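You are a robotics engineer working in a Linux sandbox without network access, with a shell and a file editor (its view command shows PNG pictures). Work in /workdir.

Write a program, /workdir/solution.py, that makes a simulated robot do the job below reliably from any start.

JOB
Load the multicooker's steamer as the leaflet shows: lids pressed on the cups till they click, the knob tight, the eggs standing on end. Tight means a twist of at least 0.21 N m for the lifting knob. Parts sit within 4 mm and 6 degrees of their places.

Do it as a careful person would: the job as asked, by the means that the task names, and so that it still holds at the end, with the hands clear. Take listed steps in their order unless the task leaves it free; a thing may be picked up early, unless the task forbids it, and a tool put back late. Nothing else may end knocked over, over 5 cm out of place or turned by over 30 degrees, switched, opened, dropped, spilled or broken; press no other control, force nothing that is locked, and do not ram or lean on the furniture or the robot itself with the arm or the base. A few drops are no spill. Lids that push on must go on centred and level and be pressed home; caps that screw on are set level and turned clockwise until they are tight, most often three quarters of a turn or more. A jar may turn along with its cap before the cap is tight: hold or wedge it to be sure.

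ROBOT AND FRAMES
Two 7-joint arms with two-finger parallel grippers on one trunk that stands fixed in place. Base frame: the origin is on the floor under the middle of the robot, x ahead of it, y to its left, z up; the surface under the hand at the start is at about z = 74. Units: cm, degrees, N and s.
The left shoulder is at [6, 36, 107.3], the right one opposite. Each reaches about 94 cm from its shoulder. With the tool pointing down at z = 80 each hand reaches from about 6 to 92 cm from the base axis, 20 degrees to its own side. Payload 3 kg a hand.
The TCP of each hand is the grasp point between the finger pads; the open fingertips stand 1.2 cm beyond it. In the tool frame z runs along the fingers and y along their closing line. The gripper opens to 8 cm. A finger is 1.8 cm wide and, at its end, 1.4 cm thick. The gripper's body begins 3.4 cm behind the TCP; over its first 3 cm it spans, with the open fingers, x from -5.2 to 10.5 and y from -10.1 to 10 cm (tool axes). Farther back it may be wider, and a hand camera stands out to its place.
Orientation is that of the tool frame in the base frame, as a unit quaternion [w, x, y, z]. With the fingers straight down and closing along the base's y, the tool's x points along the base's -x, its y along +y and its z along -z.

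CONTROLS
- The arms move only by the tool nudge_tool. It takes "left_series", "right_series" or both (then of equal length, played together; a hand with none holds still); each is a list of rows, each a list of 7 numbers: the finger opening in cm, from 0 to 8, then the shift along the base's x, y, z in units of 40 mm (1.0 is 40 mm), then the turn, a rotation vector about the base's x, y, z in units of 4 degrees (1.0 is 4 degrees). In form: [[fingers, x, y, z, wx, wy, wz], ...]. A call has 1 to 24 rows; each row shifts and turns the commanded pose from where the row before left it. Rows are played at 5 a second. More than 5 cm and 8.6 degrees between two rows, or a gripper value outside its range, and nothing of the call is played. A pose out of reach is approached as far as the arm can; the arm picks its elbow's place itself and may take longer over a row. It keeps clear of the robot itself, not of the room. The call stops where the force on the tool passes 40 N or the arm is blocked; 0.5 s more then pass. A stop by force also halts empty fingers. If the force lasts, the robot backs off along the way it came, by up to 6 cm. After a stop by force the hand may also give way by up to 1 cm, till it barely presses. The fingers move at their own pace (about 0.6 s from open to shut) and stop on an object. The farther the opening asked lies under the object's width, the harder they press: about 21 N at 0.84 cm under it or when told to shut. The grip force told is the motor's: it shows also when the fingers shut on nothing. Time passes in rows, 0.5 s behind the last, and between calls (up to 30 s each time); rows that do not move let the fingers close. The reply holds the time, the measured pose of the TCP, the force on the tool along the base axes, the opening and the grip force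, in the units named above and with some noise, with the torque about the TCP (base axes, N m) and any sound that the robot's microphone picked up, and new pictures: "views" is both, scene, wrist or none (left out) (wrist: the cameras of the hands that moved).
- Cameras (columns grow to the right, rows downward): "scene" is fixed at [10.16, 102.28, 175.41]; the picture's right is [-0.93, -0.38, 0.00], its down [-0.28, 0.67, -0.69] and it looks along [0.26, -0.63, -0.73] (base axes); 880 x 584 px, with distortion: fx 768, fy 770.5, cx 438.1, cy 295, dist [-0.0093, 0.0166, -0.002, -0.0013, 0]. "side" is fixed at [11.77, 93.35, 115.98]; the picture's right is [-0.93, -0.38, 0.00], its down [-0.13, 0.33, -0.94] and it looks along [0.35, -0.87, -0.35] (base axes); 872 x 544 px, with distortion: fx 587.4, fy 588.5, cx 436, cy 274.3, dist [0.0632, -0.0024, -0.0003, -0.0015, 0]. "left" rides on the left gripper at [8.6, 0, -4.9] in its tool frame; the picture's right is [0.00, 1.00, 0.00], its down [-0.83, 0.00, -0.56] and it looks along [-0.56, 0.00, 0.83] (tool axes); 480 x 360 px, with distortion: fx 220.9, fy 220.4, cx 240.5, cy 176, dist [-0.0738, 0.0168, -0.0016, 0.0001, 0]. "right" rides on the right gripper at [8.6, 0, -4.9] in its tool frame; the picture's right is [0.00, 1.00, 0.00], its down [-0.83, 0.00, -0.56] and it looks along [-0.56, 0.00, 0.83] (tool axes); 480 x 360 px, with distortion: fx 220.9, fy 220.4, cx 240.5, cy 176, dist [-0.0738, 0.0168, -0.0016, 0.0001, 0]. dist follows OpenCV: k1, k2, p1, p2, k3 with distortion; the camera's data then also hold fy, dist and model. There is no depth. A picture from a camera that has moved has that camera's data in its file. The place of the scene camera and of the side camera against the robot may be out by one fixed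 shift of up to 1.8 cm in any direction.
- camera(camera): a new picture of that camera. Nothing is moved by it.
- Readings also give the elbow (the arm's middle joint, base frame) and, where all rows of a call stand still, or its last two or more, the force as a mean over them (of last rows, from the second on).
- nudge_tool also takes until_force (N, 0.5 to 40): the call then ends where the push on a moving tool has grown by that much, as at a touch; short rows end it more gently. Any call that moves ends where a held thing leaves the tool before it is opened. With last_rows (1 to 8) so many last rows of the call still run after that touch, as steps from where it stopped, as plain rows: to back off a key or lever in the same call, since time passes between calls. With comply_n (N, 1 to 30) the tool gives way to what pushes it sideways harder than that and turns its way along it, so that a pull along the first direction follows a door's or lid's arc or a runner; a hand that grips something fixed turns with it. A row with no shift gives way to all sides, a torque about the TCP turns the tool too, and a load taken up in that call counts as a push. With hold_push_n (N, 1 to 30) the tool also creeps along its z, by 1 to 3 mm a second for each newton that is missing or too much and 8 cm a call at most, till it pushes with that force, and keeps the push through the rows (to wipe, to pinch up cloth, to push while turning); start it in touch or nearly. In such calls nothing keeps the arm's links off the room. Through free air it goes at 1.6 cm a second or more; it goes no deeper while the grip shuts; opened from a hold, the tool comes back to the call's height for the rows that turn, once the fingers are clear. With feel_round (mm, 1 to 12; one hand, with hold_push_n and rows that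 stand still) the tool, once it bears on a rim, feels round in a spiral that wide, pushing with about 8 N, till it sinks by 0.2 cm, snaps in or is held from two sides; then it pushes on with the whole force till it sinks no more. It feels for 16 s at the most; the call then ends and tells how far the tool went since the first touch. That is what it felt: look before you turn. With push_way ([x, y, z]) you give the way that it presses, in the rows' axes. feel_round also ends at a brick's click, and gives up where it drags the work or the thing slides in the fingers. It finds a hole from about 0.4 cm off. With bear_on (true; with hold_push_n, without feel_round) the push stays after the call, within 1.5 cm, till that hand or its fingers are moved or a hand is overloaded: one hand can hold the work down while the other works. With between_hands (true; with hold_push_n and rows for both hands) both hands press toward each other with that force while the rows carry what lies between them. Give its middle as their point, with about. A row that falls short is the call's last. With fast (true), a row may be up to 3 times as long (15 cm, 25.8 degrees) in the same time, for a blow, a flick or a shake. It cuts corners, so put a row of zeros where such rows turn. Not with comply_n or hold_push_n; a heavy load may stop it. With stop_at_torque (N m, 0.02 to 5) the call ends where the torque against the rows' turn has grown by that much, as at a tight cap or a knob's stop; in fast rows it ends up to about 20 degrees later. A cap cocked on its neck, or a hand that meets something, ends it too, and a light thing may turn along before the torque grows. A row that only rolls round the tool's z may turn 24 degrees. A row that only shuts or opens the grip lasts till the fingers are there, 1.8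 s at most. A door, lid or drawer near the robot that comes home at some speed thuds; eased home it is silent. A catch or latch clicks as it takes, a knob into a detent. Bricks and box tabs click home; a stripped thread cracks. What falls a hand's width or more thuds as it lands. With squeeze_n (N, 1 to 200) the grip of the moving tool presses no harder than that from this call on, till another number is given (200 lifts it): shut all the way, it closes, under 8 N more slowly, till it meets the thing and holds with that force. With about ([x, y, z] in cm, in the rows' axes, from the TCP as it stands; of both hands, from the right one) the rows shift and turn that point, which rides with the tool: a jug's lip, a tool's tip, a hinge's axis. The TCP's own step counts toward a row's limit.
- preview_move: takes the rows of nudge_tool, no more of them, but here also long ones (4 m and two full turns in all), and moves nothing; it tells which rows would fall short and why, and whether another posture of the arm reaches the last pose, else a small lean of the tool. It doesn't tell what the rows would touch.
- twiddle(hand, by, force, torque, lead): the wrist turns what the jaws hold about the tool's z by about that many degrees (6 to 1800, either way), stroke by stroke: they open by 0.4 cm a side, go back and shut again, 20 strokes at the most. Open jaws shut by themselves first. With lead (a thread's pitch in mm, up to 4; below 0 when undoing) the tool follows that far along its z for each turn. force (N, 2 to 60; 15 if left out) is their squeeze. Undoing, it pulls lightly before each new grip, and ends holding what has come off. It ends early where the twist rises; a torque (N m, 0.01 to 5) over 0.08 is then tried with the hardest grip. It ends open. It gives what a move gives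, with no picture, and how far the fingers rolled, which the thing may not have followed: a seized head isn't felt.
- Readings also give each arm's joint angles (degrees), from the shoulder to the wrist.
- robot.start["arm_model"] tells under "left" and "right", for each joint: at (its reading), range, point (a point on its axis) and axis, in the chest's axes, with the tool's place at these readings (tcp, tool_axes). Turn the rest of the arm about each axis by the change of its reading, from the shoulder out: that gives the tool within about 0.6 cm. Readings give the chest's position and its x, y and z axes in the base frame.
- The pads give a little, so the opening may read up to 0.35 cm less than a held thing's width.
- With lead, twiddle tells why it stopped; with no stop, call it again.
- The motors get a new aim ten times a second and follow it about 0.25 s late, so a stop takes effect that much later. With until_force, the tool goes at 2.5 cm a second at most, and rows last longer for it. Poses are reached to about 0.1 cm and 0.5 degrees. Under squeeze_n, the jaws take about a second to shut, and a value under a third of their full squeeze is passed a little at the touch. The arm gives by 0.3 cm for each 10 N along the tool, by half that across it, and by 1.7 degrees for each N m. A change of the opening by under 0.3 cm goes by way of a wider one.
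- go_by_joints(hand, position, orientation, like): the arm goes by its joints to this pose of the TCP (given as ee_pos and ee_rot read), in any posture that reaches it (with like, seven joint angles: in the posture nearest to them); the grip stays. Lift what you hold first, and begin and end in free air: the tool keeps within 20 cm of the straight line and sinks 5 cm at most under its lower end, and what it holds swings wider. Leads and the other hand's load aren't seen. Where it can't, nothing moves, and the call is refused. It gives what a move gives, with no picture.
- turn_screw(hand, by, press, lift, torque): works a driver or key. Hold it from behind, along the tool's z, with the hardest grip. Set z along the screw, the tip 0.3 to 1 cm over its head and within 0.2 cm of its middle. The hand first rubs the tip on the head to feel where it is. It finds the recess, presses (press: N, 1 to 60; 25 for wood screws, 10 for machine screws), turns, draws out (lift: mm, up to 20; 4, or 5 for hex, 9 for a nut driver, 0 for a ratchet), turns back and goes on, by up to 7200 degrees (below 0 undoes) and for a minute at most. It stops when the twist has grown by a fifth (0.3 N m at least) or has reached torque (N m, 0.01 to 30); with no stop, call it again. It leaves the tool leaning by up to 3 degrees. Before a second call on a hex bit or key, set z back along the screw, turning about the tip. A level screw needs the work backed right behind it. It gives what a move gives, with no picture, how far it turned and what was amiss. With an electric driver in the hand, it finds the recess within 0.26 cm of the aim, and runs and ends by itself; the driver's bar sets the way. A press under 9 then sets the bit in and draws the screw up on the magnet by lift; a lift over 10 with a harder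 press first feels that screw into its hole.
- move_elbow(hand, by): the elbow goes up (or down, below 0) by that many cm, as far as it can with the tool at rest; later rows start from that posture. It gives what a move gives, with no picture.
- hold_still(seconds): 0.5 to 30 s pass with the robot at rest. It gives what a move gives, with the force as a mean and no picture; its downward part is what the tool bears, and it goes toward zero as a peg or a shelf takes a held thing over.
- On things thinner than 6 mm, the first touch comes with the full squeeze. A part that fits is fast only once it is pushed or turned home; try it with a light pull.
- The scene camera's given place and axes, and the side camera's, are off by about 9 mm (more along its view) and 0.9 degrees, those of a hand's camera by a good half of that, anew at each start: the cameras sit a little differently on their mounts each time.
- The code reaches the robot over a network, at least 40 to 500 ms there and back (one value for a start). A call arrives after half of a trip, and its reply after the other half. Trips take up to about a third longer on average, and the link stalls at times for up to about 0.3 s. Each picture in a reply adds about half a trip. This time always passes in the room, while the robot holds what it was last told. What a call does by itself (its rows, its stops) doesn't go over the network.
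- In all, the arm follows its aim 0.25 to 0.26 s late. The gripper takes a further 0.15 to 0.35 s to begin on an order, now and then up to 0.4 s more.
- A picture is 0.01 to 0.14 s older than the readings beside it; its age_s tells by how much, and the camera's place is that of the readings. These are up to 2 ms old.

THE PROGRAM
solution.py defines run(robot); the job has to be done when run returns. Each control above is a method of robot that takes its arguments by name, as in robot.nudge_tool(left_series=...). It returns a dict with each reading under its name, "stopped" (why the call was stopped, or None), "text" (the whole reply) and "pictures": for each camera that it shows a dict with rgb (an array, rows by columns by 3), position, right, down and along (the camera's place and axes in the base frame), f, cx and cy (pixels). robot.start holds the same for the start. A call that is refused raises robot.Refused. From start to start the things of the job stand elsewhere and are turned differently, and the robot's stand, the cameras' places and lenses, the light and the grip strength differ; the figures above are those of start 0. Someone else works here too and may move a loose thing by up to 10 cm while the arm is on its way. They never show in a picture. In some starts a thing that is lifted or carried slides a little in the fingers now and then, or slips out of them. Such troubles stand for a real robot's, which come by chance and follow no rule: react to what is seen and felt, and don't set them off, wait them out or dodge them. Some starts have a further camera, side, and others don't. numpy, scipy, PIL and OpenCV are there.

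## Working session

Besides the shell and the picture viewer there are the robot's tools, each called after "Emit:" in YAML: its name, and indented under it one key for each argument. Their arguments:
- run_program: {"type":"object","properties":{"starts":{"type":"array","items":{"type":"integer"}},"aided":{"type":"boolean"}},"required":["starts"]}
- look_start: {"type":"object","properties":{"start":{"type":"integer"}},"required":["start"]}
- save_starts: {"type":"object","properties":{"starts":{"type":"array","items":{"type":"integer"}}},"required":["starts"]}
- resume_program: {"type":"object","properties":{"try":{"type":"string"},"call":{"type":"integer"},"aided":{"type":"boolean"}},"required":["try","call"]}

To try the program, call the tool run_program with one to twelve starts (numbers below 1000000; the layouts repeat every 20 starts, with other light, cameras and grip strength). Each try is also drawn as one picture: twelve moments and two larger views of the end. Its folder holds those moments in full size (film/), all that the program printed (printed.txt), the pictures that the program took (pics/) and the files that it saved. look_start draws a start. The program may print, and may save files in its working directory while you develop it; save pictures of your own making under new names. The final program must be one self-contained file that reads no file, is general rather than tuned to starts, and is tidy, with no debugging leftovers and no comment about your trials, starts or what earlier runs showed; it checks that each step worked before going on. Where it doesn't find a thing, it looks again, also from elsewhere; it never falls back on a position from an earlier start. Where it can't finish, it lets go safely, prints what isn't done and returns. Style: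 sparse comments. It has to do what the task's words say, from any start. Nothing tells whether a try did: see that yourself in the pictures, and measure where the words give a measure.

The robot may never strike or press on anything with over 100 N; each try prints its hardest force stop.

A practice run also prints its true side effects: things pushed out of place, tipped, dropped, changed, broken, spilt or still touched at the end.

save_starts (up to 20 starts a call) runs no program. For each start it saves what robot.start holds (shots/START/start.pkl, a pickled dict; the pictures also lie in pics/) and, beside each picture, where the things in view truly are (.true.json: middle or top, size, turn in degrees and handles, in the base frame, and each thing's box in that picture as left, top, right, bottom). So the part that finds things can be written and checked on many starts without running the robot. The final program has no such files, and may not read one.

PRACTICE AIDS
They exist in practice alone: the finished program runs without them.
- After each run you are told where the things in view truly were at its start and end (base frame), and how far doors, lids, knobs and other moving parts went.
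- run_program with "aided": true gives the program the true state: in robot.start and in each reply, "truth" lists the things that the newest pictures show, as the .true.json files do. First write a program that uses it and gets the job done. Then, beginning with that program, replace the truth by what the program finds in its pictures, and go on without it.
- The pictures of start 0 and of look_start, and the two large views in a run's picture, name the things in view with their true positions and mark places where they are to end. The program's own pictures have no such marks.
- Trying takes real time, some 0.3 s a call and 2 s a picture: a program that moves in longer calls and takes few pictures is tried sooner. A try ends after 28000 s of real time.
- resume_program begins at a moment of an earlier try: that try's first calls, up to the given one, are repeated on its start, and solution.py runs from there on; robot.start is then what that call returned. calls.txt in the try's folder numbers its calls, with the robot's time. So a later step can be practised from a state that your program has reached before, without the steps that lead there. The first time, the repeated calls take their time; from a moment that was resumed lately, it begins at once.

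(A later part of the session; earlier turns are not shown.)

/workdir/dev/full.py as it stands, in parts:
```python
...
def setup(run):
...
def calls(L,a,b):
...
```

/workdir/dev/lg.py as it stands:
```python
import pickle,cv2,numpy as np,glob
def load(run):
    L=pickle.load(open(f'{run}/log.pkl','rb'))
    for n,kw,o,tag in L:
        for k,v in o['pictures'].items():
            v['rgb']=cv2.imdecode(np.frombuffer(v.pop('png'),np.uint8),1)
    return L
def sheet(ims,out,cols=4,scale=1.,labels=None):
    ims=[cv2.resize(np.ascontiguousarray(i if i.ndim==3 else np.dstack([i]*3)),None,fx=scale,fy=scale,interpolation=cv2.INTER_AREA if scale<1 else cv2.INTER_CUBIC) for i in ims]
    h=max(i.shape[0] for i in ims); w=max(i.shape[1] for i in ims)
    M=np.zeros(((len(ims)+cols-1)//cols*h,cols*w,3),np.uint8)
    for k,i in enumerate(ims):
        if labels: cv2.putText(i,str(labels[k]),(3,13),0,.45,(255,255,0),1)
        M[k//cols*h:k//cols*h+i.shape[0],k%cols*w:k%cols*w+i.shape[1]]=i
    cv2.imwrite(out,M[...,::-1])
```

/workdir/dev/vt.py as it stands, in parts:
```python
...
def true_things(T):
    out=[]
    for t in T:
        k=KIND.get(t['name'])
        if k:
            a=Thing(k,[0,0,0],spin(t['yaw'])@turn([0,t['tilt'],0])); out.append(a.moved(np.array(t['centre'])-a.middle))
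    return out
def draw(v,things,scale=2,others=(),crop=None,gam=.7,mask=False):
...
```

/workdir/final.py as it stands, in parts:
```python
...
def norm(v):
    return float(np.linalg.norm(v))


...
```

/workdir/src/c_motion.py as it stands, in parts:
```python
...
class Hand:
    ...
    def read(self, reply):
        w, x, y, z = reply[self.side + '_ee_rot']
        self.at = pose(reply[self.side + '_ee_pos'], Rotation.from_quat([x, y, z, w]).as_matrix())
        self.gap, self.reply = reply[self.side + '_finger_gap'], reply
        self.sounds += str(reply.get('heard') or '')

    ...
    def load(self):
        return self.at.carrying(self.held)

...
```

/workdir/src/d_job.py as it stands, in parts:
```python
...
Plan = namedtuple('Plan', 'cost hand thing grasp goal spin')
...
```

```bash
cd /workdir && cat > dev/tr.sh <<'EOF'
#!/bin/sh
# compact trace: dev/tr.sh run [from-call] [to-call]
sed -E 's/route\(.*\) -> Plan/route Plan/; s/ s0\.00//g; s/\[v(, v)*\]/V/; s/pick\(Plan.*/pick/; s/  +([-0-9])/ \1/g; s/\[ /[/g' /workdir/runs/$1*/trace.txt | awk -v a=${2:-0} -v b=${3:-99999} '$1>=a && $1<=b' | grep -v ' pick$' | cut -c1-${4:-190}
EOF
chmod +x dev/tr.sh; dev/tr.sh 017 28 | sed -E 's/(check_grip|follow_base|spot|insert|deliver)\(.*\) ->/\1/'
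```

```text
 28 calibrate() -> None base[49.61 5.95 73.99] y89.6 ERR[0.01 0.05 -0.01] t0 y-0.4 [-0.86 -0.38 -0.29 0.25 0.24 -0.81] [-0.16 -0.55 -0.13 -0.17 0.28 -0.01] 60s
 28 locate(rack, V, [57. 3. 0.], [42 67], 1, False) -> [rack[57.47 38.93 73.99] y21.0 s0.90] 8s
 28 locate(cup, V, [57. 3. 0.], [42 67], 4, False) -> [cup[31.93 32.63 73.99] s0.80, cup[33.49 7.91 73.99] s0.78, cup[32.97 20.27 73.99] s0.77, cup[40.83 47.52 73.99] s0.76]  
 28 locate(lid, V, [57. 3. 0.], [42 67], 4, False) -> [lid[42.55 -23.18 73.99] s0.80, lid[29.28 -3.77 73.99] s0.80, lid[40.63 -9.5 73.99] s0.79, lid[32.26 -16.25 73.99] s0.79]  
 28 locate(egg, V, [57. 3. 0.], [42 67], 6, False) -> [egg[52.86 -17.73 74.66] s0.88, egg[56.32 -23.6 74.66] s0.85, egg[58.75 -14.26 74.66] s0.83, egg[59.79 -29.49 74.66] s0.79, egg[62.19 -2
 28 locate(sleeve, V, [57. 3. 0.], [42 67], 1, False) -> [sleeve[51.96 19.27 73.99] s0.80] 3s
 28 locate(knob, V, [57. 3. 0.], [42 67], 1, False) -> [knob[34.9 -27.01 73.99] s0.71]  
28 install(cup[3.96 -3.96 0.4 ])
 29 route Plan(0.8 right cup[33.49 7.91 73.99] s0.78 grasp <[33.49 7.91 77.69] y60 p0> goal cup[53.6 9.88 74.39]) 13s
 32 spot cup[33.47 7.9 73.99] s0.70 ERR[-0.03 0. -0.01] t0 
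 37 pick() -> True cup[-0.02 -0.01 3.69] t179.9 gap 5.27 16s
 37 deliver(right, cup[3.96 -3.96 0.4 ])
 39 check_grip None cup[0.02 -0. 4.35] t179.8 ERR[0.02 0.01 -0.12] t0 
 39 follow_base(v, [cup[53.52 9.9 78.38] t0.1, rack[57.47 38.93 73.99] y21.0 s0.90, cup[31.93 32.63 73.99] s0.80, cup[32.97 20.27 73.99] s0.77, cup[40.83 47.52 73.99] s0.76, lid[42.55 -23.18
 44 insert True off [0.06 0.02 -0.05] '' 6s
 47 follow_base(v, [cup[53.6 9.88 74.39], rack[57.47 38.93 73.99] y21.0 s0.90, cup[31.93 32.63 73.99] s0.80, cup[32.97 20.27 73.99] s0.77, cup[40.83 47.52 73.99] s0.76, lid[42.55 -23.18 73.9
 47 deliver [cup[53.64 9.87 74.43] t0.8 s0.57, cup[53.54 9.97 74.39]] ERR[0.04 -0.03 -0.01] t0 34s
47 install(cup[-3.96 -3.96 0.4 ])
 52 route Plan(2.1 right cup[32.97 20.27 73.99] s0.77 grasp <[32.97 20.27 77.69] y70 p0> goal cup[53.57 2.05 74.39]) 10s
 55 spot cup[32.96 20.24 73.99] s0.73 ERR[-0.04 -0.06 -0.01] t0 
 63 pick() -> True cup[-0.03 -0.01 3.69] t179.7 gap 5.21 20s
 63 deliver(right, cup[-3.96 -3.96 0.4 ])
 66 check_grip None cup[-0.04 -0. 3.72] t179.6 ERR[0.05 -0.02 -0.  ] t0 
 66 follow_base(v, [cup[53.75 1.97 79.1 ] t0.4, rack[57.47 38.93 73.99] y21.0 s0.90, cup[31.93 32.63 73.99] s0.80, cup[40.83 47.52 73.99] s0.76, lid[42.55 -23.18 73.99] s0.80, lid[29.28 -3.7
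 73 insert False off [0. -0.03 0.75] '' 6s
 74 deliver RAISED Mishap('the cup did not go into its place')
 74 deliver(right, cup[-3.96 -3.96 0.4 ])
 76 check_grip None cup[-0.08 0. 3.72] t179.0 ERR[0.03 -0.03 -0.08] t2 
 76 follow_base(v, [cup[53.52 2.13 79.12] t1.7, rack[57.47 38.93 73.99] y21.0 s0.90, cup[31.93 32.63 73.99] s0.80, cup[40.83 47.52 73.99] s0.76, lid[42.55 -23.18 73.99] s0.80, lid[29.28 -3.7
 78 insert True off [0.01 -0.05 -0.04] '' 6s
 81 follow_base(v, [cup[53.57 2.05 74.39], rack[57.47 38.93 73.99] y21.0 s0.90, cup[31.93 32.63 73.99] s0.80, cup[40.83 47.52 73.99] s0.76, lid[42.55 -23.18 73.99] s0.80, lid[29.28 -3.77 73.
 81 deliver [cup[53.59 2.01 74.43] t0.5 s0.57, cup[53.57 2.05 74.39]] ERR[-0.01 0.01 -0.01] t0 21s
81 install(cup[3.96 3.96 0.4 ])
 82 route Plan(1.7 left cup[40.83 47.52 73.99] s0.76 grasp <[40.83 47.52 77.69] y10 p0> goal cup[45.62 9.94 74.39]) 5s
 87 spot cup[40.75 47.56 73.99] s0.69 ERR[-0.05 -0.04 -0.01] t0 
 96 pick() -> True cup[-0.11 0.01 3.73] t179.8 gap 5.29 28s
 96 deliver(left, cup[3.96 3.96 0.4 ])
 98 check_grip None cup[-0.11 0.02 3.75] t179.8 ERR[-0.05 0.01 -0.04] t0 
 98 follow_base(v, [cup[45.65 10.01 79.06] t0.3, rack[57.47 38.93 73.99] y21.0 s0.90, cup[31.93 32.63 73.99] s0.80, lid[42.55 -23.18 73.99] s0.80, lid[29.28 -3.77 73.99] s0.80, lid[40.63 -9.
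 102 insert True off [0.02 0.05 -0.03] '' 9s
 105 follow_base(v, [cup[45.62 9.94 74.39], rack[57.47 38.93 73.99] y21.0 s0.90, cup[31.93 32.63 73.99] s0.80, lid[42.55 -23.18 73.99] s0.80, lid[29.28 -3.77 73.99] s0.80, lid[40.63 -9.5 73.
 105 deliver [cup[45.65 9.97 74.4 ] t0.5 s0.56, cup[45.58 9.93 74.39]] ERR[-0.05 -0.03 -0.01] t0 30s
105 install(cup[-3.96 3.96 0.4 ])
 108 route Plan(4.9 left cup[31.93 32.63 73.99] s0.80 grasp <[31.93 32.63 77.69] y-10 p22> goal cup[45.6 2.01 74.39]) 10s
 111 spot cup[31.87 32.66 73.99] s0.74 ERR[-0.03 0.06 -0.01] t0 
 117 pick() -> True cup[-1.36 0. 3.43] t157.8 gap 5.22 18s
 117 deliver(left, cup[-3.96 3.96 0.4 ])
 120 check_grip None cup[-1.57 0.01 3.75] t156.4 ERR[0.04 0.11 0.08] t2 
 120 follow_base(v, [cup[45.65 1.95 78.78] t1.6, rack[57.47 38.93 73.99] y21.0 s0.90, lid[42.55 -23.18 73.99] s0.80, lid[29.28 -3.77 73.99] s0.80, lid[40.63 -9.5 73.99] s0.79, lid[32.26 -16.
 123 insert True off [0.03 0. 0.06] '' 7s
 126 follow_base(v, [cup[45.6 2.01 74.39], rack[57.47 38.93 73.99] y21.0 s0.90, lid[42.55 -23.18 73.99] s0.80, lid[29.28 -3.77 73.99] s0.80, lid[40.63 -9.5 73.99] s0.79, lid[32.26 -16.25 73.
 126 deliver [cup[45.59 1.92 74.4 ] t0.5 s0.53, cup[45.6 2.01 74.39]] ERR[-0.01 0.02 -0.01] t0 43s
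126 install(lid[3.86 -4.06 4.1 ])
 133 route Plan(2.9 left lid[29.28 -3.77 73.99] s0.80 grasp <[29.28 -3.77 76.19] y-70 p0> goal lid[53.6 9.85 78.09]) 23s
 136 spot lid[29.4 -3.86 73.99] s0.73 ERR[0.1 -0.06 0.04] t0 
 141 pick() -> True lid[0.04 0. 2.2 ] t179.8 gap 1.63 16s
 141 deliver(left, lid[3.86 -4.06 4.1 ])
 144 check_grip None lid[0.05 0.01 2.18] t179.9 ERR[-0.05 -0.03 -0.04] t0 
 144 follow_base(v, [lid[53.54 9.87 82.11] t0.2, rack[57.47 38.93 73.99] y21.0 s0.90, lid[42.55 -23.18 73.99] s0.80, lid[40.63 -9.5 73.99] s0.79, lid[32.26 -16.25 73.99] s0.79, egg[52.86 -17
 151 insert True off [0.02 0.01 -0.06] 'snap' 9s
 154 follow_base(v, [lid[53.6 9.85 78.09], rack[57.47 38.93 73.99] y21.0 s0.90, lid[42.55 -23.18 73.99] s0.80, lid[40.63 -9.5 73.99] s0.79, lid[32.26 -16.25 73.99] s0.79, egg[52.86 -17.73 74
 154 deliver [lid[53.6 9.92 78.18] t2.1 s0.72, lid[53.6 9.85 78.09]] ERR[-0. -0.05 0.04] t0 41s
154 install(lid[-4. -3.98 4.1 ])
 155 route Plan(2.8 left lid[40.63 -9.5 73.99] s0.79 grasp <[40.63 -9.5 76.19] y-70 p0> goal lid[53.54 1.99 78.09]) 8s
 159 spot lid[40.72 -9.55 73.99] s0.74 ERR[0.02 -0.05 0.04] t0 
 164 pick() -> True lid[-0.04 0. 2.21] t180.0 gap 1.65 20s
 164 deliver(left, lid[-4. -3.98 4.1 ])
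 166 check_grip None lid[-0.04 0.01 2.19] t179.9 ERR[0. 0.03 0.04] t0 
 166 follow_base(v, [lid[53.4 2.03 82.19] t0.1, rack[57.47 38.93 73.99] y21.0 s0.90, lid[42.55 -23.18 73.99] s0.80, lid[32.26 -16.25 73.99] s0.79, egg[52.86 -17.73 74.66] s0.88, egg[56.32 -2
 173 insert True off [0.01 0.01 -0.05] 'snap' 11s
 176 follow_base(v, [lid[53.62 2.03 78.09], rack[57.47 38.93 73.99] y21.0 s0.90, lid[42.55 -23.18 73.99] s0.80, lid[32.26 -16.25 73.99] s0.79, egg[52.86 -17.73 74.66] s0.88, egg[56.32 -23.6 
 176 deliver [lid[53.62 2.04 78.17] t1.6 s0.76, lid[53.62 2.03 78.09]] ERR[0.02 0.03 0.04] t0 38s
176 install(lid[4. 3.89 4.1 ])
 183 route Plan(3.8 left lid[32.26 -16.25 73.99] s0.79 grasp <[32.26 -16.25 76.19] y-70 p0> goal lid[45.75 10.03 78.09]) 15s
 186 spot lid[32.39 -16.3 73.99] s0.72 ERR[0.09 -0.1 0.04] t0 
 192 pick() -> True lid[-0.04 0.01 2.21] t179.8 gap 1.66 17s
 192 deliver(left, lid[4. 3.89 4.1 ])
 195 check_grip None lid[-0.03 0.02 2.19] t179.8 ERR[-0.01 -0. 0.01] t0 
 195 follow_base(v, [lid[45.79 10.1 82.06] t0.4, rack[57.47 38.93 73.99] y21.0 s0.90, lid[42.55 -23.18 73.99] s0.80, egg[52.86 -17.73 74.66] s0.88, egg[56.32 -23.6 74.66] s0.85, egg[58.75 -1
 201 insert True off [0.02 -0.03 -0.08] 'snap' 5s
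 204 follow_base(v, [lid[45.71 10. 78.09], rack[57.47 38.93 73.99] y21.0 s0.90, lid[42.55 -23.18 73.99] s0.80, egg[52.86 -17.73 74.66] s0.88, egg[56.32 -23.6 74.66] s0.85, egg[58.75 -14.26 7
 204 deliver [lid[45.7 9.98 78.16] t1.7 s0.74, lid[45.71 10. 78.09]] ERR[0.01 -0. 0.04] t0 35s
204 install(lid[-4.05 3.96 4.1 ])
 210 route Plan(4.6 left lid[42.55 -23.18 73.99] s0.80 grasp <[42.55 -23.18 76.19] y-20 p0> goal lid[45.59 1.95 78.09]) 11s
 213 spot lid[42.73 -23.11 73.99] s0.72  
 218 pick() -> True lid[0.07 -0. 2.19] t179.7 gap 1.63 18s
 218 deliver(left, lid[-4.05 3.96 4.1 ])
 221 check_grip None lid[0.07 0.01 2.16] t179.8  
 221 follow_base(v, [lid[45.55 2.04 82.1 ] t0.3, rack[57.47 38.93 73.99] y21.0 s0.90, egg[52.86 -17.73 74.66] s0.88, egg[56.32 -23.6 74.66] s0.85, egg[58.75 -14.26 74.66] s0.83, egg[59.79 -2
 227 insert True off [-0.03 -0.02 -0.04] 'snap' 11s
 230 follow_base(v, [lid[45.65 1.98 78.09], rack[57.47 38.93 73.99] y21.0 s0.90, egg[52.86 -17.73 74.66] s0.88, egg[56.32 -23.6 74.66] s0.85, egg[58.75 -14.26 74.66] s0.83, egg[59.79 -29.49 
 230 deliver [lid[45.63 1.92 78.16] t1.8 s0.76, lid[45.65 1.98 78.09]] 48s
230 install(sleeve[0. 0. 1.6])
 231 route Plan(2.1 left sleeve[51.96 19.27 73.99] s0.80 grasp <[51.96 19.27 80.19] y-30 p0> goal sleeve[49.64 6. 75.59])  
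 234 spot sleeve[52. 19.27 73.99] s0.73 ERR[0. -0.03 -0.01] t0 
 240 pick() -> True sleeve[-0.03 0.02 6.15] t179.8 gap 2.47 18s
 240 deliver(left, sleeve[0. 0. 1.6])
 241 deliver RAISED Mishap('the sleeve slipped out of the fingers')
 242 search(sleeve, [51.97 19.38 90.72])
 247 locate(sleeve, V, [51.97 19.38 90.72], 16) -> [sleeve[52.2 20.08 73.99] s0.72] 31s
 248 route Plan(2.1 left sleeve[52.2 20.08 73.99] s0.72 grasp <[52.2 20.08 80.19] y-30 p0> goal sleeve[49.64 6. 75.59]) 21s
 251 spot sleeve[52.2 20.08 73.99] s0.76 ERR[-0. -0.02 -0.01] t0 
 256 pick() -> True sleeve[-0.03 0.02 6.21] t179.8 gap 2.40 15s
 256 deliver(left, sleeve[0. 0. 1.6])
 258 check_grip None sleeve[-0.06 0.03 6.21] t179.8 ERR[-0. -0.04 0.01] t0 
 258 follow_base(v, [sleeve[49.59 6.06 89.01] t0.2, rack[57.47 38.93 73.99] y21.0 s0.90, egg[52.86 -17.73 74.66] s0.88, egg[56.32 -23.6 74.66] s0.85, egg[58.75 -14.26 74.66] s0.83, egg[59.79
 263 insert True off [0.07 -0.02 0.06] 'snap' 25s
 266 follow_base(v, [sleeve[49.58 5.99 75.59], rack[57.47 38.93 73.99] y21.0 s0.90, egg[52.86 -17.73 74.66] s0.88, egg[56.32 -23.6 74.66] s0.85, egg[58.75 -14.26 74.66] s0.83, egg[59.79 -29.
 266 deliver [sleeve[49.63 5.97 75.57] t0.2 s0.72, sleeve[49.58 5.99 75.59]] ERR[-0.02 -0.01 -0.01] t0 49s
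266 install(rack[0. 0. 8.4] y0.0)
 267 route Plan(1.3 left rack[57.47 38.93 73.99] y21.0 s0.90 grasp <[57.47 38.93 75.84] y1 p0> goal rack[49.58 5.99 82.39] y90.0)  
 270 spot rack[57.46 38.98 73.99] y21.0 s0.87 ERR[-0.04 0.08 -0.01] t0 y-0.0 
 279 pick() -> True rack[-0. -0. 1.91] t179.6 y-19.6 gap 2.73 22s
 279 deliver(left, rack[0. 0. 8.4] y0.0)
 281 check_grip None rack[0.01 0.02 1.91] t179.8 y-19.3 ERR[0.03 0.02 0.04] t0 y-0.2 
 287 insert True off [0.03 0.01 -0.  ] 'snap' 14s
 290 follow_base(v, [rack[49.58 5.99 82.39] y90.0, egg[52.86 -17.73 74.66] s0.88, egg[56.32 -23.6 74.66] s0.85, egg[58.75 -14.26 74.66] s0.83, egg[59.79 -29.49 74.66] s0.79, egg[62.19 -20.17
 290 deliver [rack[49.62 5.96 82.36] y85.9 s0.70, rack[49.58 5.99 82.39] y90.0] ERR[-0.02 0.09 -0.01] t0 y4.0 42s
290 install(knob[0. 0. 10.4])
 291 route Plan(1.9 left knob[34.9 -27.01 73.99] s0.71 grasp <[34.9 -27.01 77.69] y-80 p0> goal knob[49.58 5.99 84.39])  
 294 spot knob[34.97 -26.98 73.99] s0.48  
 303 pick() -> True knob[-0.03 -0. 3.61] t179.8 gap 3.10 23s
 303 deliver(left, knob[0. 0. 10.4])
 305 check_grip None knob[-0.02 0. 3.54] t179.9  
 305 follow_base(v, [knob[49.68 5.82 88.96] t0.3, egg[52.86 -17.73 74.66] s0.88, egg[56.32 -23.6 74.66] s0.85, egg[58.75 -14.26 74.66] s0.83, egg[59.79 -29.49 74.66] s0.79, egg[62.19 -20.17 
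 309 insert True off [-0.01 -0.02 0.67] 'snap' 5s
 312 tighten(left) -> 0.47 the twist at the wrist rose to the torque asked for [0.01, 0.0, -0.02] 298s
 314 follow_base(v, [knob[49.62 5.97 84.39], egg[52.86 -17.73 74.66] s0.88, egg[56.32 -23.6 74.66] s0.85, egg[58.75 -14.26 74.66] s0.83, egg[59.79 -29.49 74.66] s0.79, egg[62.19 -20.17 74.66
 314 deliver [knob[49.52 6.02 84.44] t1.0 s0.58, knob[49.48 6.05 84.39]] 326s
314 install(egg[3.1 -5.37 7.35])
 324 route Plan(4.4 left egg[58.75 -14.26 74.66] s0.83 grasp <[58.75 -14.26 78.06] y-100 p0> goal egg[55.09 8.69 81.34]) 29s
 328 spot egg[58.76 -14.35 74.66] s0.84 ERR[0.06 -0.15 0.01] t0 
 333 pick() -> True egg[0.03 0. 3.4 ] t179.9 gap 4.32 21s
 333 deliver(left, egg[3.1 -5.37 7.35])
 336 check_grip None egg[0.05 0.01 3.37] t179.8 ERR[0.13 0. 0.03] t0 
 336 follow_base(v, [egg[55.12 8.72 86.28] t0.4, egg[52.86 -17.73 74.66] s0.88, egg[56.32 -23.6 74.66] s0.85, egg[59.79 -29.49 74.66] s0.79, egg[62.19 -20.17 74.66] s0.79, egg[65.63 -26.05 7
 342 insert True off [0.03 0.07 0.26] 'snap' 7s
 345 follow_base(v, [egg[55.09 8.69 81.34], egg[52.86 -17.73 74.66] s0.88, egg[56.32 -23.6 74.66] s0.85, egg[59.79 -29.49 74.66] s0.79, egg[62.19 -20.17 74.66] s0.79, egg[65.63 -26.05 74.66]
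 345 deliver [egg[55.15 8.68 81.38] t0.3 s0.70, egg[55.09 8.69 81.34]] ERR[-0.01 0.09 -0.01] t2 43s
345 install(egg[6.2 0. 7.35])
 353 route Plan(4.8 left egg[52.86 -17.73 74.66] s0.88 grasp <[52.86 -17.73 78.06] y-60 p-8> goal egg[50. 12.23 81.34]) 26s
 356 spot egg[53.04 -17.77 74.66] s0.77 ERR[0.14 -0.07 0.01] t0 
 365 pick() -> True egg[0.49 -0. 3.34] t171.8 gap 4.34 23s
 365 deliver(left, egg[6.2 0. 7.35])
 368 check_grip None egg[0.51 0. 3.33] t171.8 ERR[0.09 -0.2 -0.05] t0 
 368 follow_base True base[49.48
 375 insert True off [-0.08 -0.06 0.37] 'snap' 11s
 378 follow_base True base[49.48 6.05
 378 deliver [egg[50.07 12.1 81.42] t0.7 s0.79, egg[50. 12.23 81.34]] ERR[0. 0.03 -0.01] t7 44s
378 install(egg[-3.1 -5.37 7.35])
 379 route Plan(5.1 right egg[56.32 -23.6 74.66] s0.85 grasp <[56.32 -23.6 78.06] y-10 p-8> goal egg[54.57 2.51 81.34]) 10s
 383 spot egg[56.52 -23.54 74.66] s0.80 ERR[0.12 -0.04 0.01] t0 
 392 pick() -> True egg[0.42 -0.02 3.35] t171.8 gap 4.33 29s
 392 deliver(right, egg[-3.1 -5.37 7.35])
 395 check_grip None egg[0.43 -0.01 3.42] t171.8 ERR[-0.15 0.29 -0.09] t0 
 395 follow_base True base[49.48 6.05 73.99] y85.2 s0.74 ERR[
 402 insert True off [-0.03 0.04 0.3 ] '' 12s
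 405 follow_base True base[49.48 6.05 73.99] y85.2 s0.74 ERR[0.08 
 405 deliver [egg[54.5 2.61 81.39] t0.2 s0.80, egg[54.57 2.51 81.34]] ERR[-0.03 0.01 -0.01] t0 52s
405 install(egg[3.1 5.37 7.35])
 406 route Plan(4.7 right egg[59.79 -29.49 74.66] s0.79 grasp <[59.79 -29.49 78.06] y20 p-8> goal egg[44.39 9.59 81.34]) 9s
 410 spot egg[59.99 -29.32 74.66] s0.77 ERR[0.19 0.08 0.01] t0 
 415 pick() -> True egg[0.5 0.01 3.31] t171.8 gap 4.32 22s
 415 deliver(right, egg[3.1 5.37 7.35])
 418 check_grip None egg[0.52 0.02 3.39] t171.7 ERR[0.39 -0.05 -0.13] t0 
 418 follow_base True base[49.48 6.05 73.99] y85.2 s0.74 ERR[0.08 0.05 -0.01] t0 y-3.8 
 421 insert True off [0.04 -0.02 0.34] '' 6s
 424 follow_base True base[49.45 6. 73.99] y85.2 s0.62 ERR[0.05 0. -0.01] t0 y-3.8 
 424 deliver [egg[44.44 9.56 81.38] t0.2 s0.77, egg[44.36 9.54 81.34]] ERR[0.06 -0.06 -0.01] t3 35s
424 install(egg[-6.2 0. 7.35])
 425 route Plan(4.3 right egg[62.19 -20.17 74.66] s0.79 grasp <[62.19 -20.17 78.06] y-20 p-8> goal egg[48.93 -0.18 81.34]) 6s
 428 spot egg[62.38 -20.14 74.66] s0.72 ERR[0.18 -0.04 0.01] t0 
 433 pick() -> True egg[0.46 0.01 3.37] t172.2 gap 4.33 18s
 433 deliver(right, egg[-6.2 0. 7.35])
 436 check_grip None egg[0.48 0.01 3.38] t172.1 ERR[0.15 0.17 -0.03] t1 
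 436 follow_base True base[49.5 6.05 73.99] y85.2 s0.64 ERR[0.1 0.05 -0.01] t0 y-3.8 
 442 insert True off [0. -0.01 0.35] '' 7s
 445 follow_base True base[49.5 6.05 73.99] y85.2 s0.64 ERR[0.1 0.05 -0.01] t0 y-3.8 
 445 deliver [egg[48.99 0.03 81.4 ] t0.2 s0.75, egg[48.97 -0.13 81.34]] ERR[0.07 -0.03 -0.01] t6 44s
445 install(egg[-3.1 5.37 7.35])
 446 route Plan(11.7 right egg[65.63 -26.05 74.66] s0.73 grasp <[65.63 -26.05 78.06] y20 p0> goal egg[43.88 3.42 81.34]) 4s
 449 spot egg[65.85 -25.86 74.66] s0.78 ERR[0.15 0.04 0.01] t0 
 456 pick() -> True egg[-0.01 -0.01 3.44] t179.9 gap 4.30 20s
 456 deliver(right, egg[-3.1 5.37 7.35])
 459 check_grip None egg[0.02 -0. 3.46] t179.8 ERR[0.23 0.14 -0.02] t0 
 459 follow_base True base[49.5 6.05 73.99] y85.2 s0.64 ERR[0.1 0.05 -0.01] t0 y-3.8 
 465 insert True off [0.04 0.04 0.28] '' 8s
 468 follow_base True base[49.5 6.05 73.99] y85.2 s0.64 ERR[0.1 0.05 -0.01] t0 y-3.8 
 468 deliver [egg[43.95 3.4 81.37] s0.79, egg[43.88 3.42 81.34]] ERR[-0.02 0.02 -0.01] t1 43s
```

View /workdir/runs/017_start2/film.png

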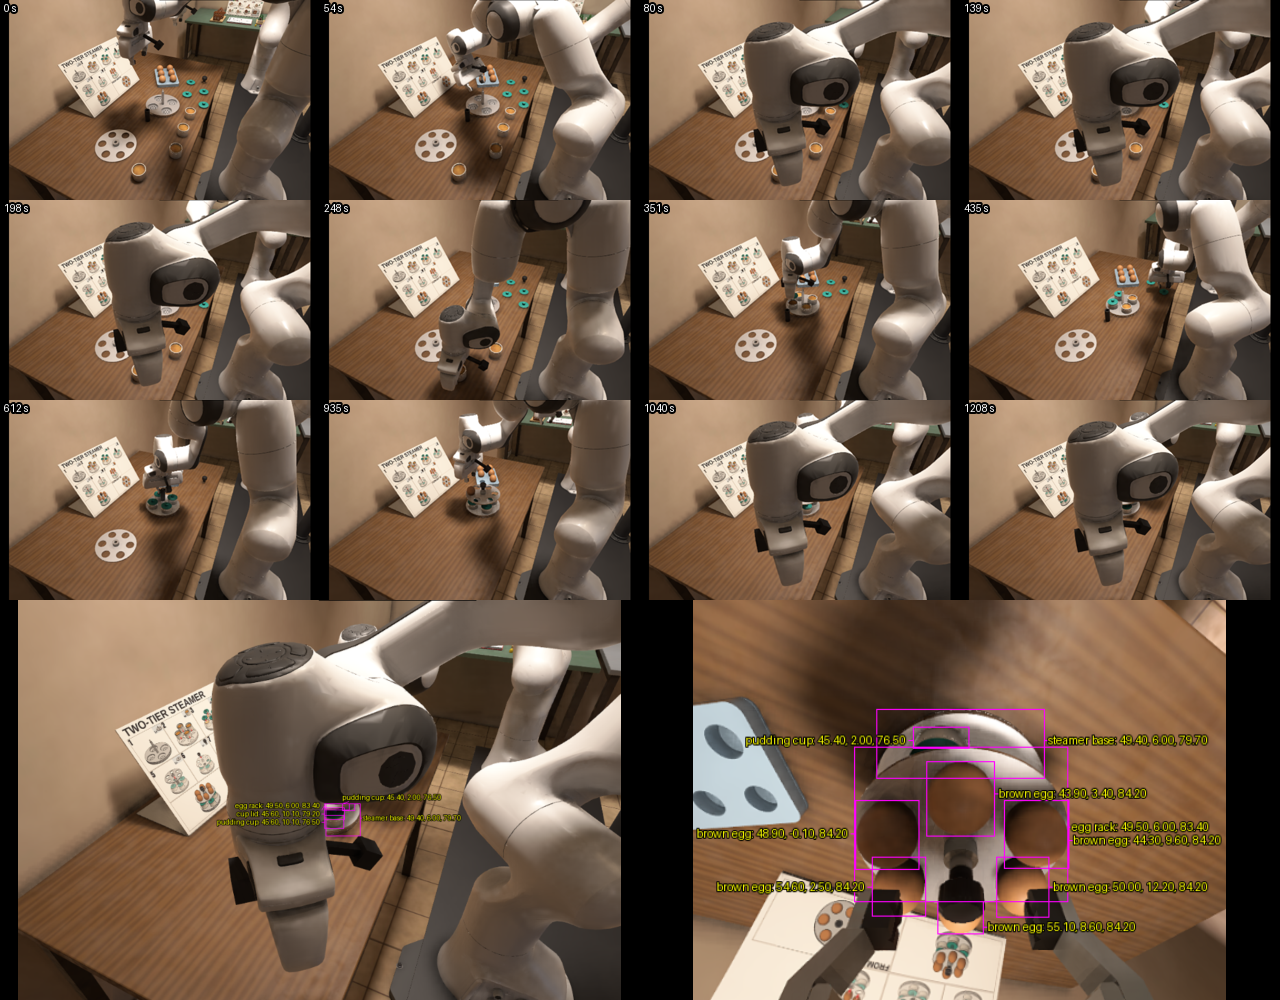

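```bash
cd /workdir && ls -l --time-style=full-iso runs/013_start*/printed.txt | awk '{print $7,$9}' | head -4; ls -l --time-style=full-iso runs/016_start2/printed.txt runs/017_start2/printed.txt | awk '{print $7,$9}'; cat > dev/c.py <<'EOF'
exec(open('dev/full.py').read())
L=load(glob.glob('runs/'+sys.argv[1]+'*')[0])
for r in sys.argv[2:]:
    a,b=map(int,r.split('-')); calls(L,a,b+1); print()
EOF
python3 dev/c.py 017 66-78 127-128 281-290 366-376 419-421 | sed -E "s/'until_force'/uf/; s/the push.*asked.*/TOUCH/; s/  +/ /g"
```

```text
17:22:02.406643985 runs/013_start0/printed.txt
17:21:36.410643985 runs/013_start1/printed.txt
17:22:09.098643985 runs/013_start2/printed.txt
17:21:34.758643985 runs/013_start3/printed.txt
17:54:24.870643985 runs/016_start2/printed.txt
18:08:43.754782354 runs/017_start2/printed.txt
66 190s nudge r 1 g0.0 [0. 0. 0.] {'views': 'wrist'} -> [53.76 1.93 82.82] y100.2 gap 5.21 F [-0.19 0.13 -1. ] 
67 192s nudge r 4 g0.0 [-0.17 0.07 -3.01] {} -> [53.57 2.11 79.76] y100.2 gap 5.21 F [-0.1 -1.2 -0.6] 
68 193s nudge r 3 g0.0 [ 0.02 -0.11 0.05] {} -> [53.59 2.06 79.76] y100.1 gap 5.21 F [ 0. 0.6 -0.3] 
69 195s nudge r 3 g0.0 [-0. -0.06 0.05] {} -> [53.53 1.94 79.91] y100.1 gap 5.21 F [ 0.1 0.1 -1.5] 
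70 196s nudge r 3 g0.0 [ 0.06 0.06 -0.1 ] {} -> [53.61 1.98 79.76] y100.1 gap 5.21 F [-0.1 0.1 -1.5] 
71 198s nudge r 3 g0.0 [-0.02 0.02 0.05] {} -> [53.58 2.03 79.91] y100.1 gap 5.21 F [-0.4 -0.4 -0.3] 
72 200s nudge r 14 g0.0 [ 0.01 -0.03 -1.95] {uf: 4} -> [53.59 2.01 78.91] y100.1 gap 5.21 F [-0.4 -0.9 -0.1] stopped in row 9 (right hand): the force on the tool changed 
73 202s nudge r 7 g0.0 [-0. -0.01 -0.95] {uf: 4} -> [53.59 1.97 78.86] y100.1 gap 5.21 F [-0.3 -0.9 -0.4] stopped in row 3 (right hand): the force on the tool changed 
74 204s nudge r 3 g0.0 [-0. 0.03 2.45] {} -> [53.62 2.07 81.34] y100.1 gap 5.21 F [ 0.2 0.3 -1. ] 
75 206s nudge r 8 g0.0 [-0.03 -0.07 1.47] {} -> [53.54 2.01 82.83] y100.6 gap 5.21 F [-0.5 -0.3 -1. ] 
76 207s nudge r 1 g0.0 [0. 0. 0.] {'views': 'wrist'} -> [53.55 2. 82.83] y100.6 gap 5.21 F [ 0.06 0.2 -1.37] 
77 209s nudge r 4 g0.0 [ 0.03 0.04 -3.02] {} -> [53.61 2.04 79.83] y100.1 gap 5.21 F [-0.5 0.5 -1. ] 
78 213s nudge r 13 g0.0 [-0.03 -0. -1.87] {uf: 4} -> [53.59 1.99 78.07] y100.1 gap 5.21 F [-0.9 -0.4 0.4] stopped in row 13 (right hand): the force on the tool change 

127 preview_move right hand would fall short: row 13, 14, 15, 16, 17, 18, 19, 20 (row 13: the arm would meet the other arm; short by 1.9 cm and 2.0 degrees; no clear p
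128 preview_move right hand would fall short: row 4, 5, 6, 7, 8, 9, 10, 11, 12, 13, 14, 15, 16, 17, 18, 19, 20 (row 4: the arm would meet the other arm; short by 5.2 c

281 650s nudge l 1 g0.0 [0. 0. 0.] {'views': 'wrist'} -> [49.62 6. 90.75] y-49.5 gap 2.72 F [ 0.02 0.29 -1.87] 
282 652s nudge l 4 g0.0 [-0.05 -0.03 -2.95] {} -> [49.52 6.06 87.87] y-49.5 gap 2.72 F [ 0.3 0.4 -1.2] 
283 653s nudge l 3 g0.0 [ 0.05 -0.09 -0.07] {} -> [49.57 5.95 87.83] y-49.5 gap 2.72 F [ 1. -0.4 -2.2] 
284 656s nudge l 8 g0.0 [ 0. 0.02 -1.43] {uf: 4} -> [49.51 5.97 86.33] y-49.7 gap 2.72 F [-0.3 0. -1.9] 
285 657s nudge l 3 g0.0 [0.06 0. 0.07] {} -> [49.61 5.9 86.41] y-49.1 gap 2.72 F [-0.6 0.5 -2.5] 
286 659s nudge l 3 g0.0 [-0.04 0.07 -0.01] {} -> [49.58 6.01 86.41] y-49.1 gap 2.72 F [ 0. 0.7 -1.1] 
287 662s nudge l 9 g0.0 [-0.01 -0.04 -2.21] {uf: 6} -> [49.6 5.98 84.3 ] y-49.5 gap 2.67 F [-0.8 -1. 1.9] 
288 664s nudge l 3 g3.7 [0. 0. 0.] {'squeeze_n': 200} -> [49.6 5.98 84.3 ] y-49.5 gap 3.7 F [ 0.14 -0.06 -0.15] 
289 667s nudge l 7 g3.7 [ 0. 0. 12.] {} -> [49.51 6.03 96.13] y-49.5 gap 3.7 F [ 0.3 0.2 -0.4] 
290 668s nudge l 1 g3.7 [0. 0. 0.] {'views': 'wrist'} -> [49.51 6.04 96.11] y-49.5 gap 3.7 F [ 0.21 0.12 -0.05] 

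366 976s nudge l 24 g0.0 [-3.04 30.12 11.63] {} -> [49.98 12.26 89.59] y-64.6 gap 4.34 F [-0.4 0. 0.1] 
367 977s nudge l 1 g0.0 [0. 0. 0.] {} -> [50. 12.27 89.57] y-64.6 gap 4.34 F [ 0.06 -0.15 -0.46] 
368 978s nudge l 1 g0.0 [0. 0. 0.] {'views': 'wrist'} -> [50. 12.27 89.57] y-64.6 gap 4.34 F [-0.02 0.02 -0.55] 
369 980s nudge l 4 g0.0 [ 0.01 -0.07 -2.91] {} -> [50.01 12.26 86.77] y-65.0 gap 4.34 F [-0.4 -0.5 -1.1] 
370 982s nudge l 3 g0.0 [-0. -0.06 -0.11] {} -> [50.02 12.14 86.66] y-65.0 gap 4.34 F [ 0.3 0.2 -1.3] 
371 983s nudge l 3 g0.0 [-0.01 0.06 0. ] {} -> [50.11 12.23 86.63] y-64.6 gap 4.34 F [-0.5 0.3 -1.6] 
372 985s nudge l 3 g0.0 [-0.1 -0.03 0.03] {} -> [50.02 12.19 86.61] y-64.6 gap 4.34 F [ 0. -0.1 -1.1] 
373 986s nudge l 3 g0.0 [-0.01 0.01 0.05] {} -> [49.93 12.23 86.67] y-64.8 gap 4.34 F [ 0.3 0.7 -0.6] 
374 990s nudge l 18 g0.0 [ 0.08 -0.03 -2.06] {uf: 2} -> [49.89 12.2 85.16] y-64.9 gap 4.34 F [-0.4 0.2 0.3] stopped in row 16 (left hand): the force on the tool changed 
375 992s nudge l 5 g0.0 [ 0.12 0. -0.55] {uf: 2} -> [49.93 12.14 85.08] y-64.9 gap 4.34 F [ 1. -0.9 -0.2] stopped in row 4 (left hand): the force on the tool changed 
376 994s nudge l 3 g5.2 [0. 0. 0.] {'squeeze_n': 10} -> [49.89 12.26 85.07] y-64.9 gap 5.23 F [-0.01 -0.53 0.22] 

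419 1099s nudge r 4 g0.0 [-0.01 -0.06 -2.93] {} -> [44.39 9.49 86.72] y-4.9 gap 4.32 F [ 0. -1.1 -0.6] 
420 1101s nudge r 3 g0.0 [0.02 0.09 0. ] {} -> [44.39 9.58 86.68] y-5.1 gap 4.32 F [ 0.4 1. -1. ] 
421 1105s nudge r 17 g0.0 [ 0.02 0. -2.01] {uf: 2} -> [44.45 9.56 85.11] y-5.1 gap 4.32 F [ 0.3 0.3 -1.8] stopped in row 15 (right hand): the force on the tool change 
```

```bash
cd /workdir; cat > dev/t16.py <<'EOF'
exec(open('dev/full.py').read())
L,job,view=setup('runs/017_start2')
# arm model
E=[];prev={}
for k in range(30,len(L)):
    n,kw,o,tag=L[k]
    if n!='nudge_tool': continue
    side='left' if 'left_series' in kw else 'right'
    rows=np.array(kw[side+'_series']); d=rows[:,1:4].sum(0)*4
    p0=[x[2][side+'_ee_pos'] for x in L[:k] if x[0]!='preview_move'][-1]
    e=np.array(o[side+'_ee_pos'])-p0-d
    if o['stopped'] or len(rows)==24: prev.pop(side,None); continue
    if norm(d)<1e-6: continue
    if side in prev: E.append(np.r_[e,prev[side],norm(d),d])
    prev[side]=e
E=np.array(E)
for lo,hi in((0,.3),(.3,5),(5,99)):
    s=E[(E[:,6]>=lo)&(E[:,6]<hi)]
    print(lo,len(s),'sd',s[:,:3].std(0),'mean',s[:,:3].mean(0),'corr prev',[round(np.corrcoef(s[:,i],s[:,3+i])[0,1],2) for i in range(3)],'corr d',[round(np.corrcoef(s[:,i],s[:,7+i])[0,1],2) for i in range(3)])
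print([t for t in L[328][2]['truth'] if 'egg' in t['name']][:2])
ims=[]
for k in (328,383,410,418,424,449,459,468):
    v=view(k); T=[t for t in true_things(L[k][2]['truth'])]
    ims.append(draw(v,[t for t in T if t.kind=='egg'],2,T)[60:660,130:830])
sheet(ims[2:5]+ims[6:7],'view/a.png',2,1)
EOF
python3 dev/t16.py
```

```text
0 97 sd [0.05 0.05 0.05] mean [ 0.  0. -0.] corr prev [np.float64(-0.27), np.float64(-0.22), np.float64(-0.33)] corr d [np.float64(0.27), np.float64(0.19), np.float64(0.33)]
0.3 59 sd [0.07 0.07 0.05] mean [ 0.   -0.    0.02] corr prev [np.float64(-0.32), np.float64(-0.25), np.float64(-0.16)] corr d [np.float64(-0.01), np.float64(0.3), np.float64(-0.01)]
5 25 sd [0.07 0.08 0.08] mean [-0.01 -0.02 -0.03] corr prev [np.float64(-0.49), np.float64(-0.39), np.float64(-0.55)] corr d [np.float64(-0.19), np.float64(-0.31), np.float64(0.09)]
[{'name': 'egg rack', 'centre': [49.5, 6.0, 83.4], 'size': [18.0, 18.0, 2.0], 'yaw': 25.0, 'tilt': 0, 'foot_top_z': [82.4, 84.4]}, {'name': 'brown egg', 'centre': [52.9, -17.7, 77.5], 'size': [4.4, 4.4, 5.7], 'yaw': -59.0, 'tilt': 0, 'foot_top_z': [74.7, 80.4]}]
```

View /workdir/view/a.png

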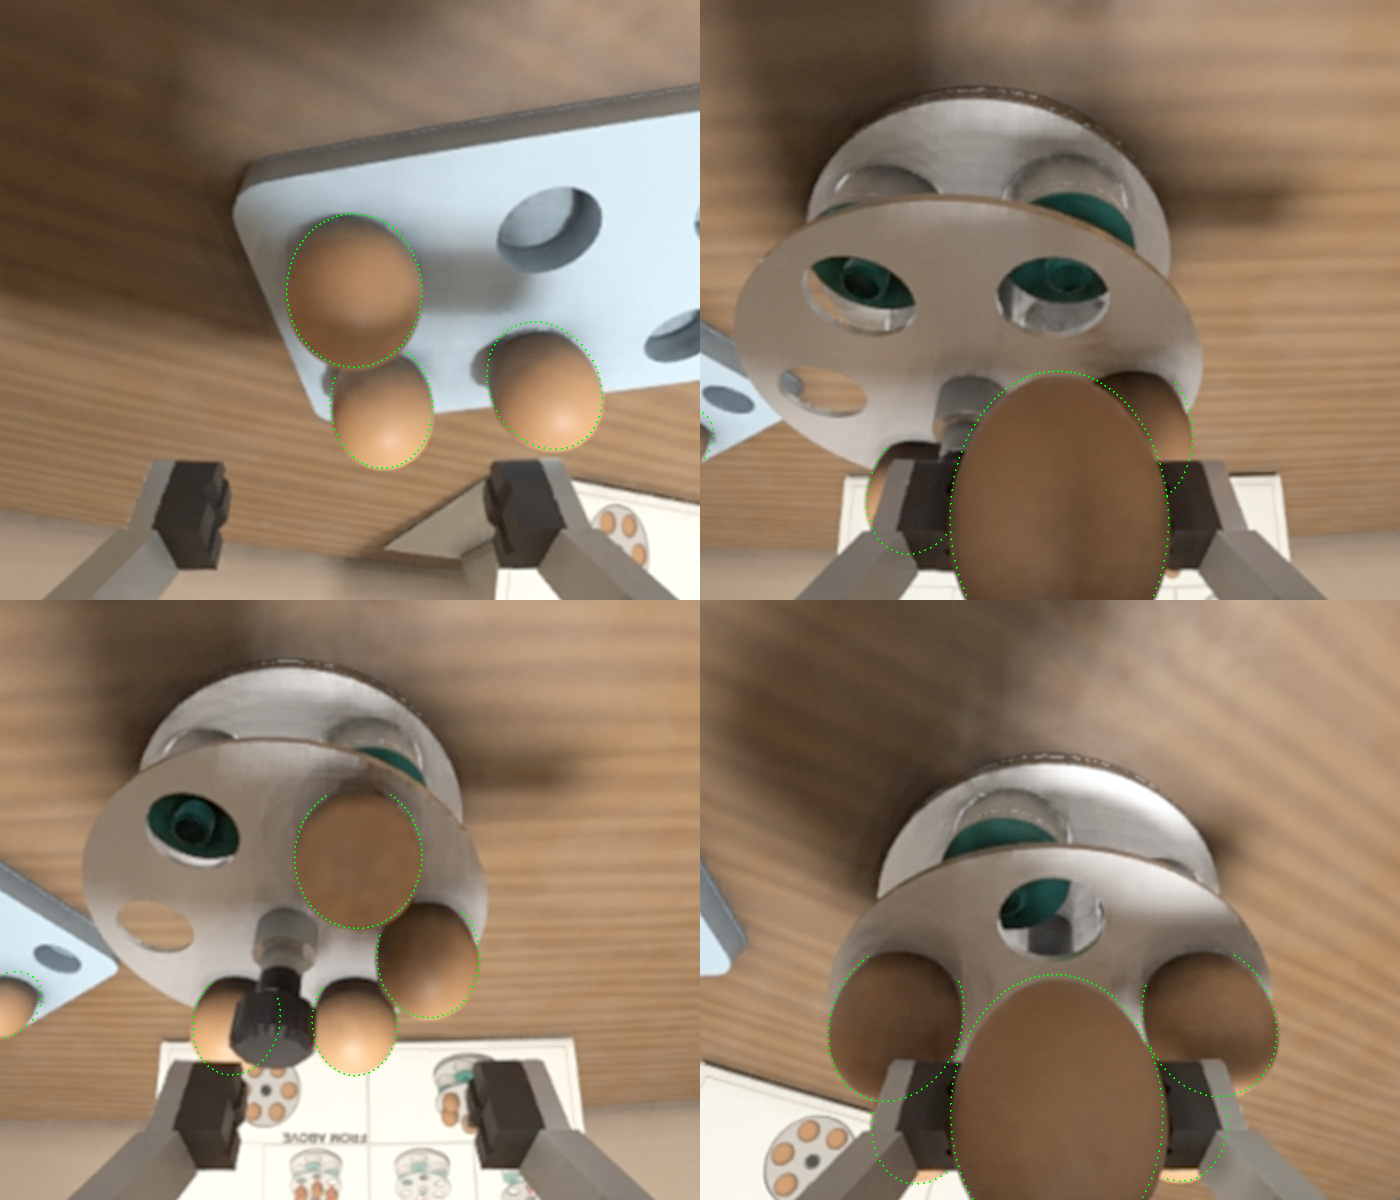

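```bash
cd /workdir && ls runs/017_start2 runs/017_start2/film | head -50; ls runs/017_start2/pics | wc -l; du -sh runs/017_start2; cat > dev/t17.py <<'EOF'
exec(open('dev/full.py').read())
L,job,view=setup('runs/017_start2')
print([(t['name'][:5],t['tilt'],t['yaw']) for t in L[468][2]['truth']])
for k in (266,281,290,305,314): print(k,[(t['name'][:9],t['centre'],t['yaw']) for t in L[k][2]['truth'] if t['name'][:5] in('steam','space','egg r')])
calls(L,240,242); calls(L,303,314)
for k in (310,311,312): print(L[k][2]['text'][:330])
sheet([draw(view(k),[],1) for k in (39,144,258,281,290,305)],'view/a.png',3,1)
EOF
python3 dev/t17.py | cut -c1-400
```

```text
runs/017_start2:
calls.txt
film
film.png
log.pkl
pics
printed.txt
solution.py
trace.txt

runs/017_start2/film:
00_0s.png
01_54s.png
02_80s.png
03_139s.png
04_198s.png
05_248s.png
06_351s.png
07_435s.png
08_612s.png
09_935s.png
10_1040s.png
11_1208s.png
188
49M	runs/017_start2
[('steam', 0, -91.0), ('puddi', 0, 28.0), ('puddi', 0, 9.0), ('puddi', 0, 118.0), ('puddi', 0, -56.0), ('space', 0, 25.0), ('egg r', 0, 25.0), ('brown', 7, -66.0), ('brown', 0, 68.0), ('brown', 3, -86.0), ('brown', 1, 35.0), ('brown', 6, 14.0), ('brown', 1, -56.0), ('cup l', 0, -49.0), ('cup l', 0, -12.0), ('cup l', 0, -3.0)]
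266 [('steamer b', [49.6, 5.9, 79.7], -90.0), ('spacer sl', [49.6, 6.0, 79.0], 26.0), ('egg rack', [57.5, 38.9, 75.0], 81.0)]
281 [('steamer b', [49.6, 5.9, 79.7], -90.0), ('spacer sl', [49.6, 6.0, 79.0], 26.0), ('egg rack', [49.6, 6.0, 89.8], 30.0)]
290 [('steamer b', [49.6, 5.9, 79.7], -90.0), ('spacer sl', [49.6, 6.0, 79.0], 26.0), ('egg rack', [49.6, 5.9, 83.4], 26.0)]
305 [('steamer b', [49.6, 5.9, 79.7], -90.0), ('spacer sl', [49.6, 6.0, 79.0], 26.0), ('egg rack', [49.6, 5.9, 83.4], 26.0)]
314 [('steamer b', [49.4, 6.0, 79.7], -91.0), ('spacer sl', [49.5, 6.1, 79.0], 25.0), ('egg rack', [49.5, 6.0, 83.4], 25.0)]
240 535s nudge l 3 g0.0 [0. 0. 0.] {'squeeze_n': 200} -> [51.99 19.28 80.14] y-29.9 gap 2.47 F [0.12 0.03 0.15]  
241 538s nudge l 15 g0.0 [ -2.36 -13.26  14.9 ] {} -> [51.95 19.39 93.47] y-30.0 gap 0.01 F [ 0.6 -0.2 -0.1] stopped in row 8 (left hand): the held thing left the tool;  
303 692s nudge l 3 g0.0 [0. 0. 0.] {'squeeze_n': 200} -> [ 34.92 -27.01  77.6 ] y-80.2 gap 3.1 F [-0.13 -0.21  0.02]  
304 698s nudge l 23 g0.0 [14.65 33.02 14.9 ] {} -> [49.68  5.82 92.5 ] y-40.1 gap 3.1 F [-0.5 -0.8 -1. ]  
305 699s nudge l 1 g0.0 [0. 0. 0.] {'views': 'wrist'} -> [49.67  5.81 92.5 ] y-40.1 gap 3.1 F [-0.12  0.2   0.03]  
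306 701s nudge l 4 g0.0 [-0.07  0.17 -3.07] {} -> [49.57  6.   89.5 ] y-43.8 gap 3.1 F [-0.5  0.6 -0.5]  
307 702s nudge l 3 g0.0 [ 0.03 -0.02 -0.07] {} -> [49.58  6.01 89.38] y-44.3 gap 3.1 F [ 0.1 -0.1 -0.7]  
308 704s nudge l 3 g0.0 [ 0.02 -0.03  0.05] {} -> [49.57  6.   89.45] y-43.8 gap 3.1 F [-0.7  0.6  0. ]  
309 707s nudge l 16 g0.0 [ 0.03 -0.02 -1.52] {'until_force': 3} -> [49.59  5.96 88.6 ] y-44.3 gap 3.1 F [ 1.4 -4.1 -0.4] stopped in row 11 (left hand): the force on the tool changed 
310 775s twidd l 1 g0.0 [0 0 0] {'by': 1080, 'force': 15, 'torque': 0.28, 'lead': 1.0} -> [49.48  6.   88.33] y135.3 gap 4.81 F [ 0.06 -0.02 -0.24]  
311 839s twidd l 1 g0.0 [0 0 0] {'by': 1080, 'force': 15, 'torque': 0.28, 'lead': 1.0} -> [49.45  6.04 88.16] y94.6 gap 4.8 F [-0.1   0.03 -0.09]  
312 874s twidd l 1 g0.0 [0 0 0] {'by': 1080, 'force': 15, 'torque': 0.28, 'lead': 1.0} -> [49.42  6.03 88.13] y165.4 gap 4.79 F [0.01 0.2  0.02] the twist at the wrist rose to the torque asked for 
313 876s nudge l 6 g4.8 [0. 0. 8.] {} -> [49.4   6.01 96.03] y165.4 gap 4.79 F [ 0.4 -1.  -0.3]  
clock: 774.7
left_ee_pos: [49.48, 6.0, 88.33]
left_ee_rot: [0.003, 0.925, -0.38, -0.001]
left_force: [-0.4, 0.1, 0.2]
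left_mean force: [0.06, -0.02, -0.24]
left_moment: [0.02, 0.02, -0.01]
left_finger_gap: 4.81
left_grasp_force: 0.1
left_joint angles: [-18.9, 23.1, 52.5, 130.5, -29.0, 38.8, -170.0]
left_elbow: [24.25, 35.2, 134.
clock: 839.3
left_ee_pos: [49.45, 6.04, 88.16]
left_ee_rot: [0.003, 0.735, -0.678, -0.001]
left_force: [0.1, 1.1, -0.6]
left_mean force: [-0.1, 0.03, -0.09]
left_moment: [-0.01, -0.01, -0.02]
left_finger_gap: 4.8
left_grasp_force: 0.2
left_joint angles: [-23.7, 26.4, 57.3, 130.0, -34.7, 40.7, -206.8]
left_elbow: [25.35, 36.97, 1
clock: 873.9
left_ee_pos: [49.42, 6.03, 88.13]
left_ee_rot: [0.0, 0.992, -0.127, -0.001]
left_force: [-0.5, -0.4, 0.3]
left_mean force: [0.01, 0.2, 0.02]
left_moment: [0.01, 0.0, -0.02]
left_finger_gap: 4.79
left_grasp_force: 0.1
left_joint angles: [-11.4, 20.0, 45.1, 131.0, -23.6, 37.0, -143.5]
left_elbow: [23.09, 33.44, 135.33
```

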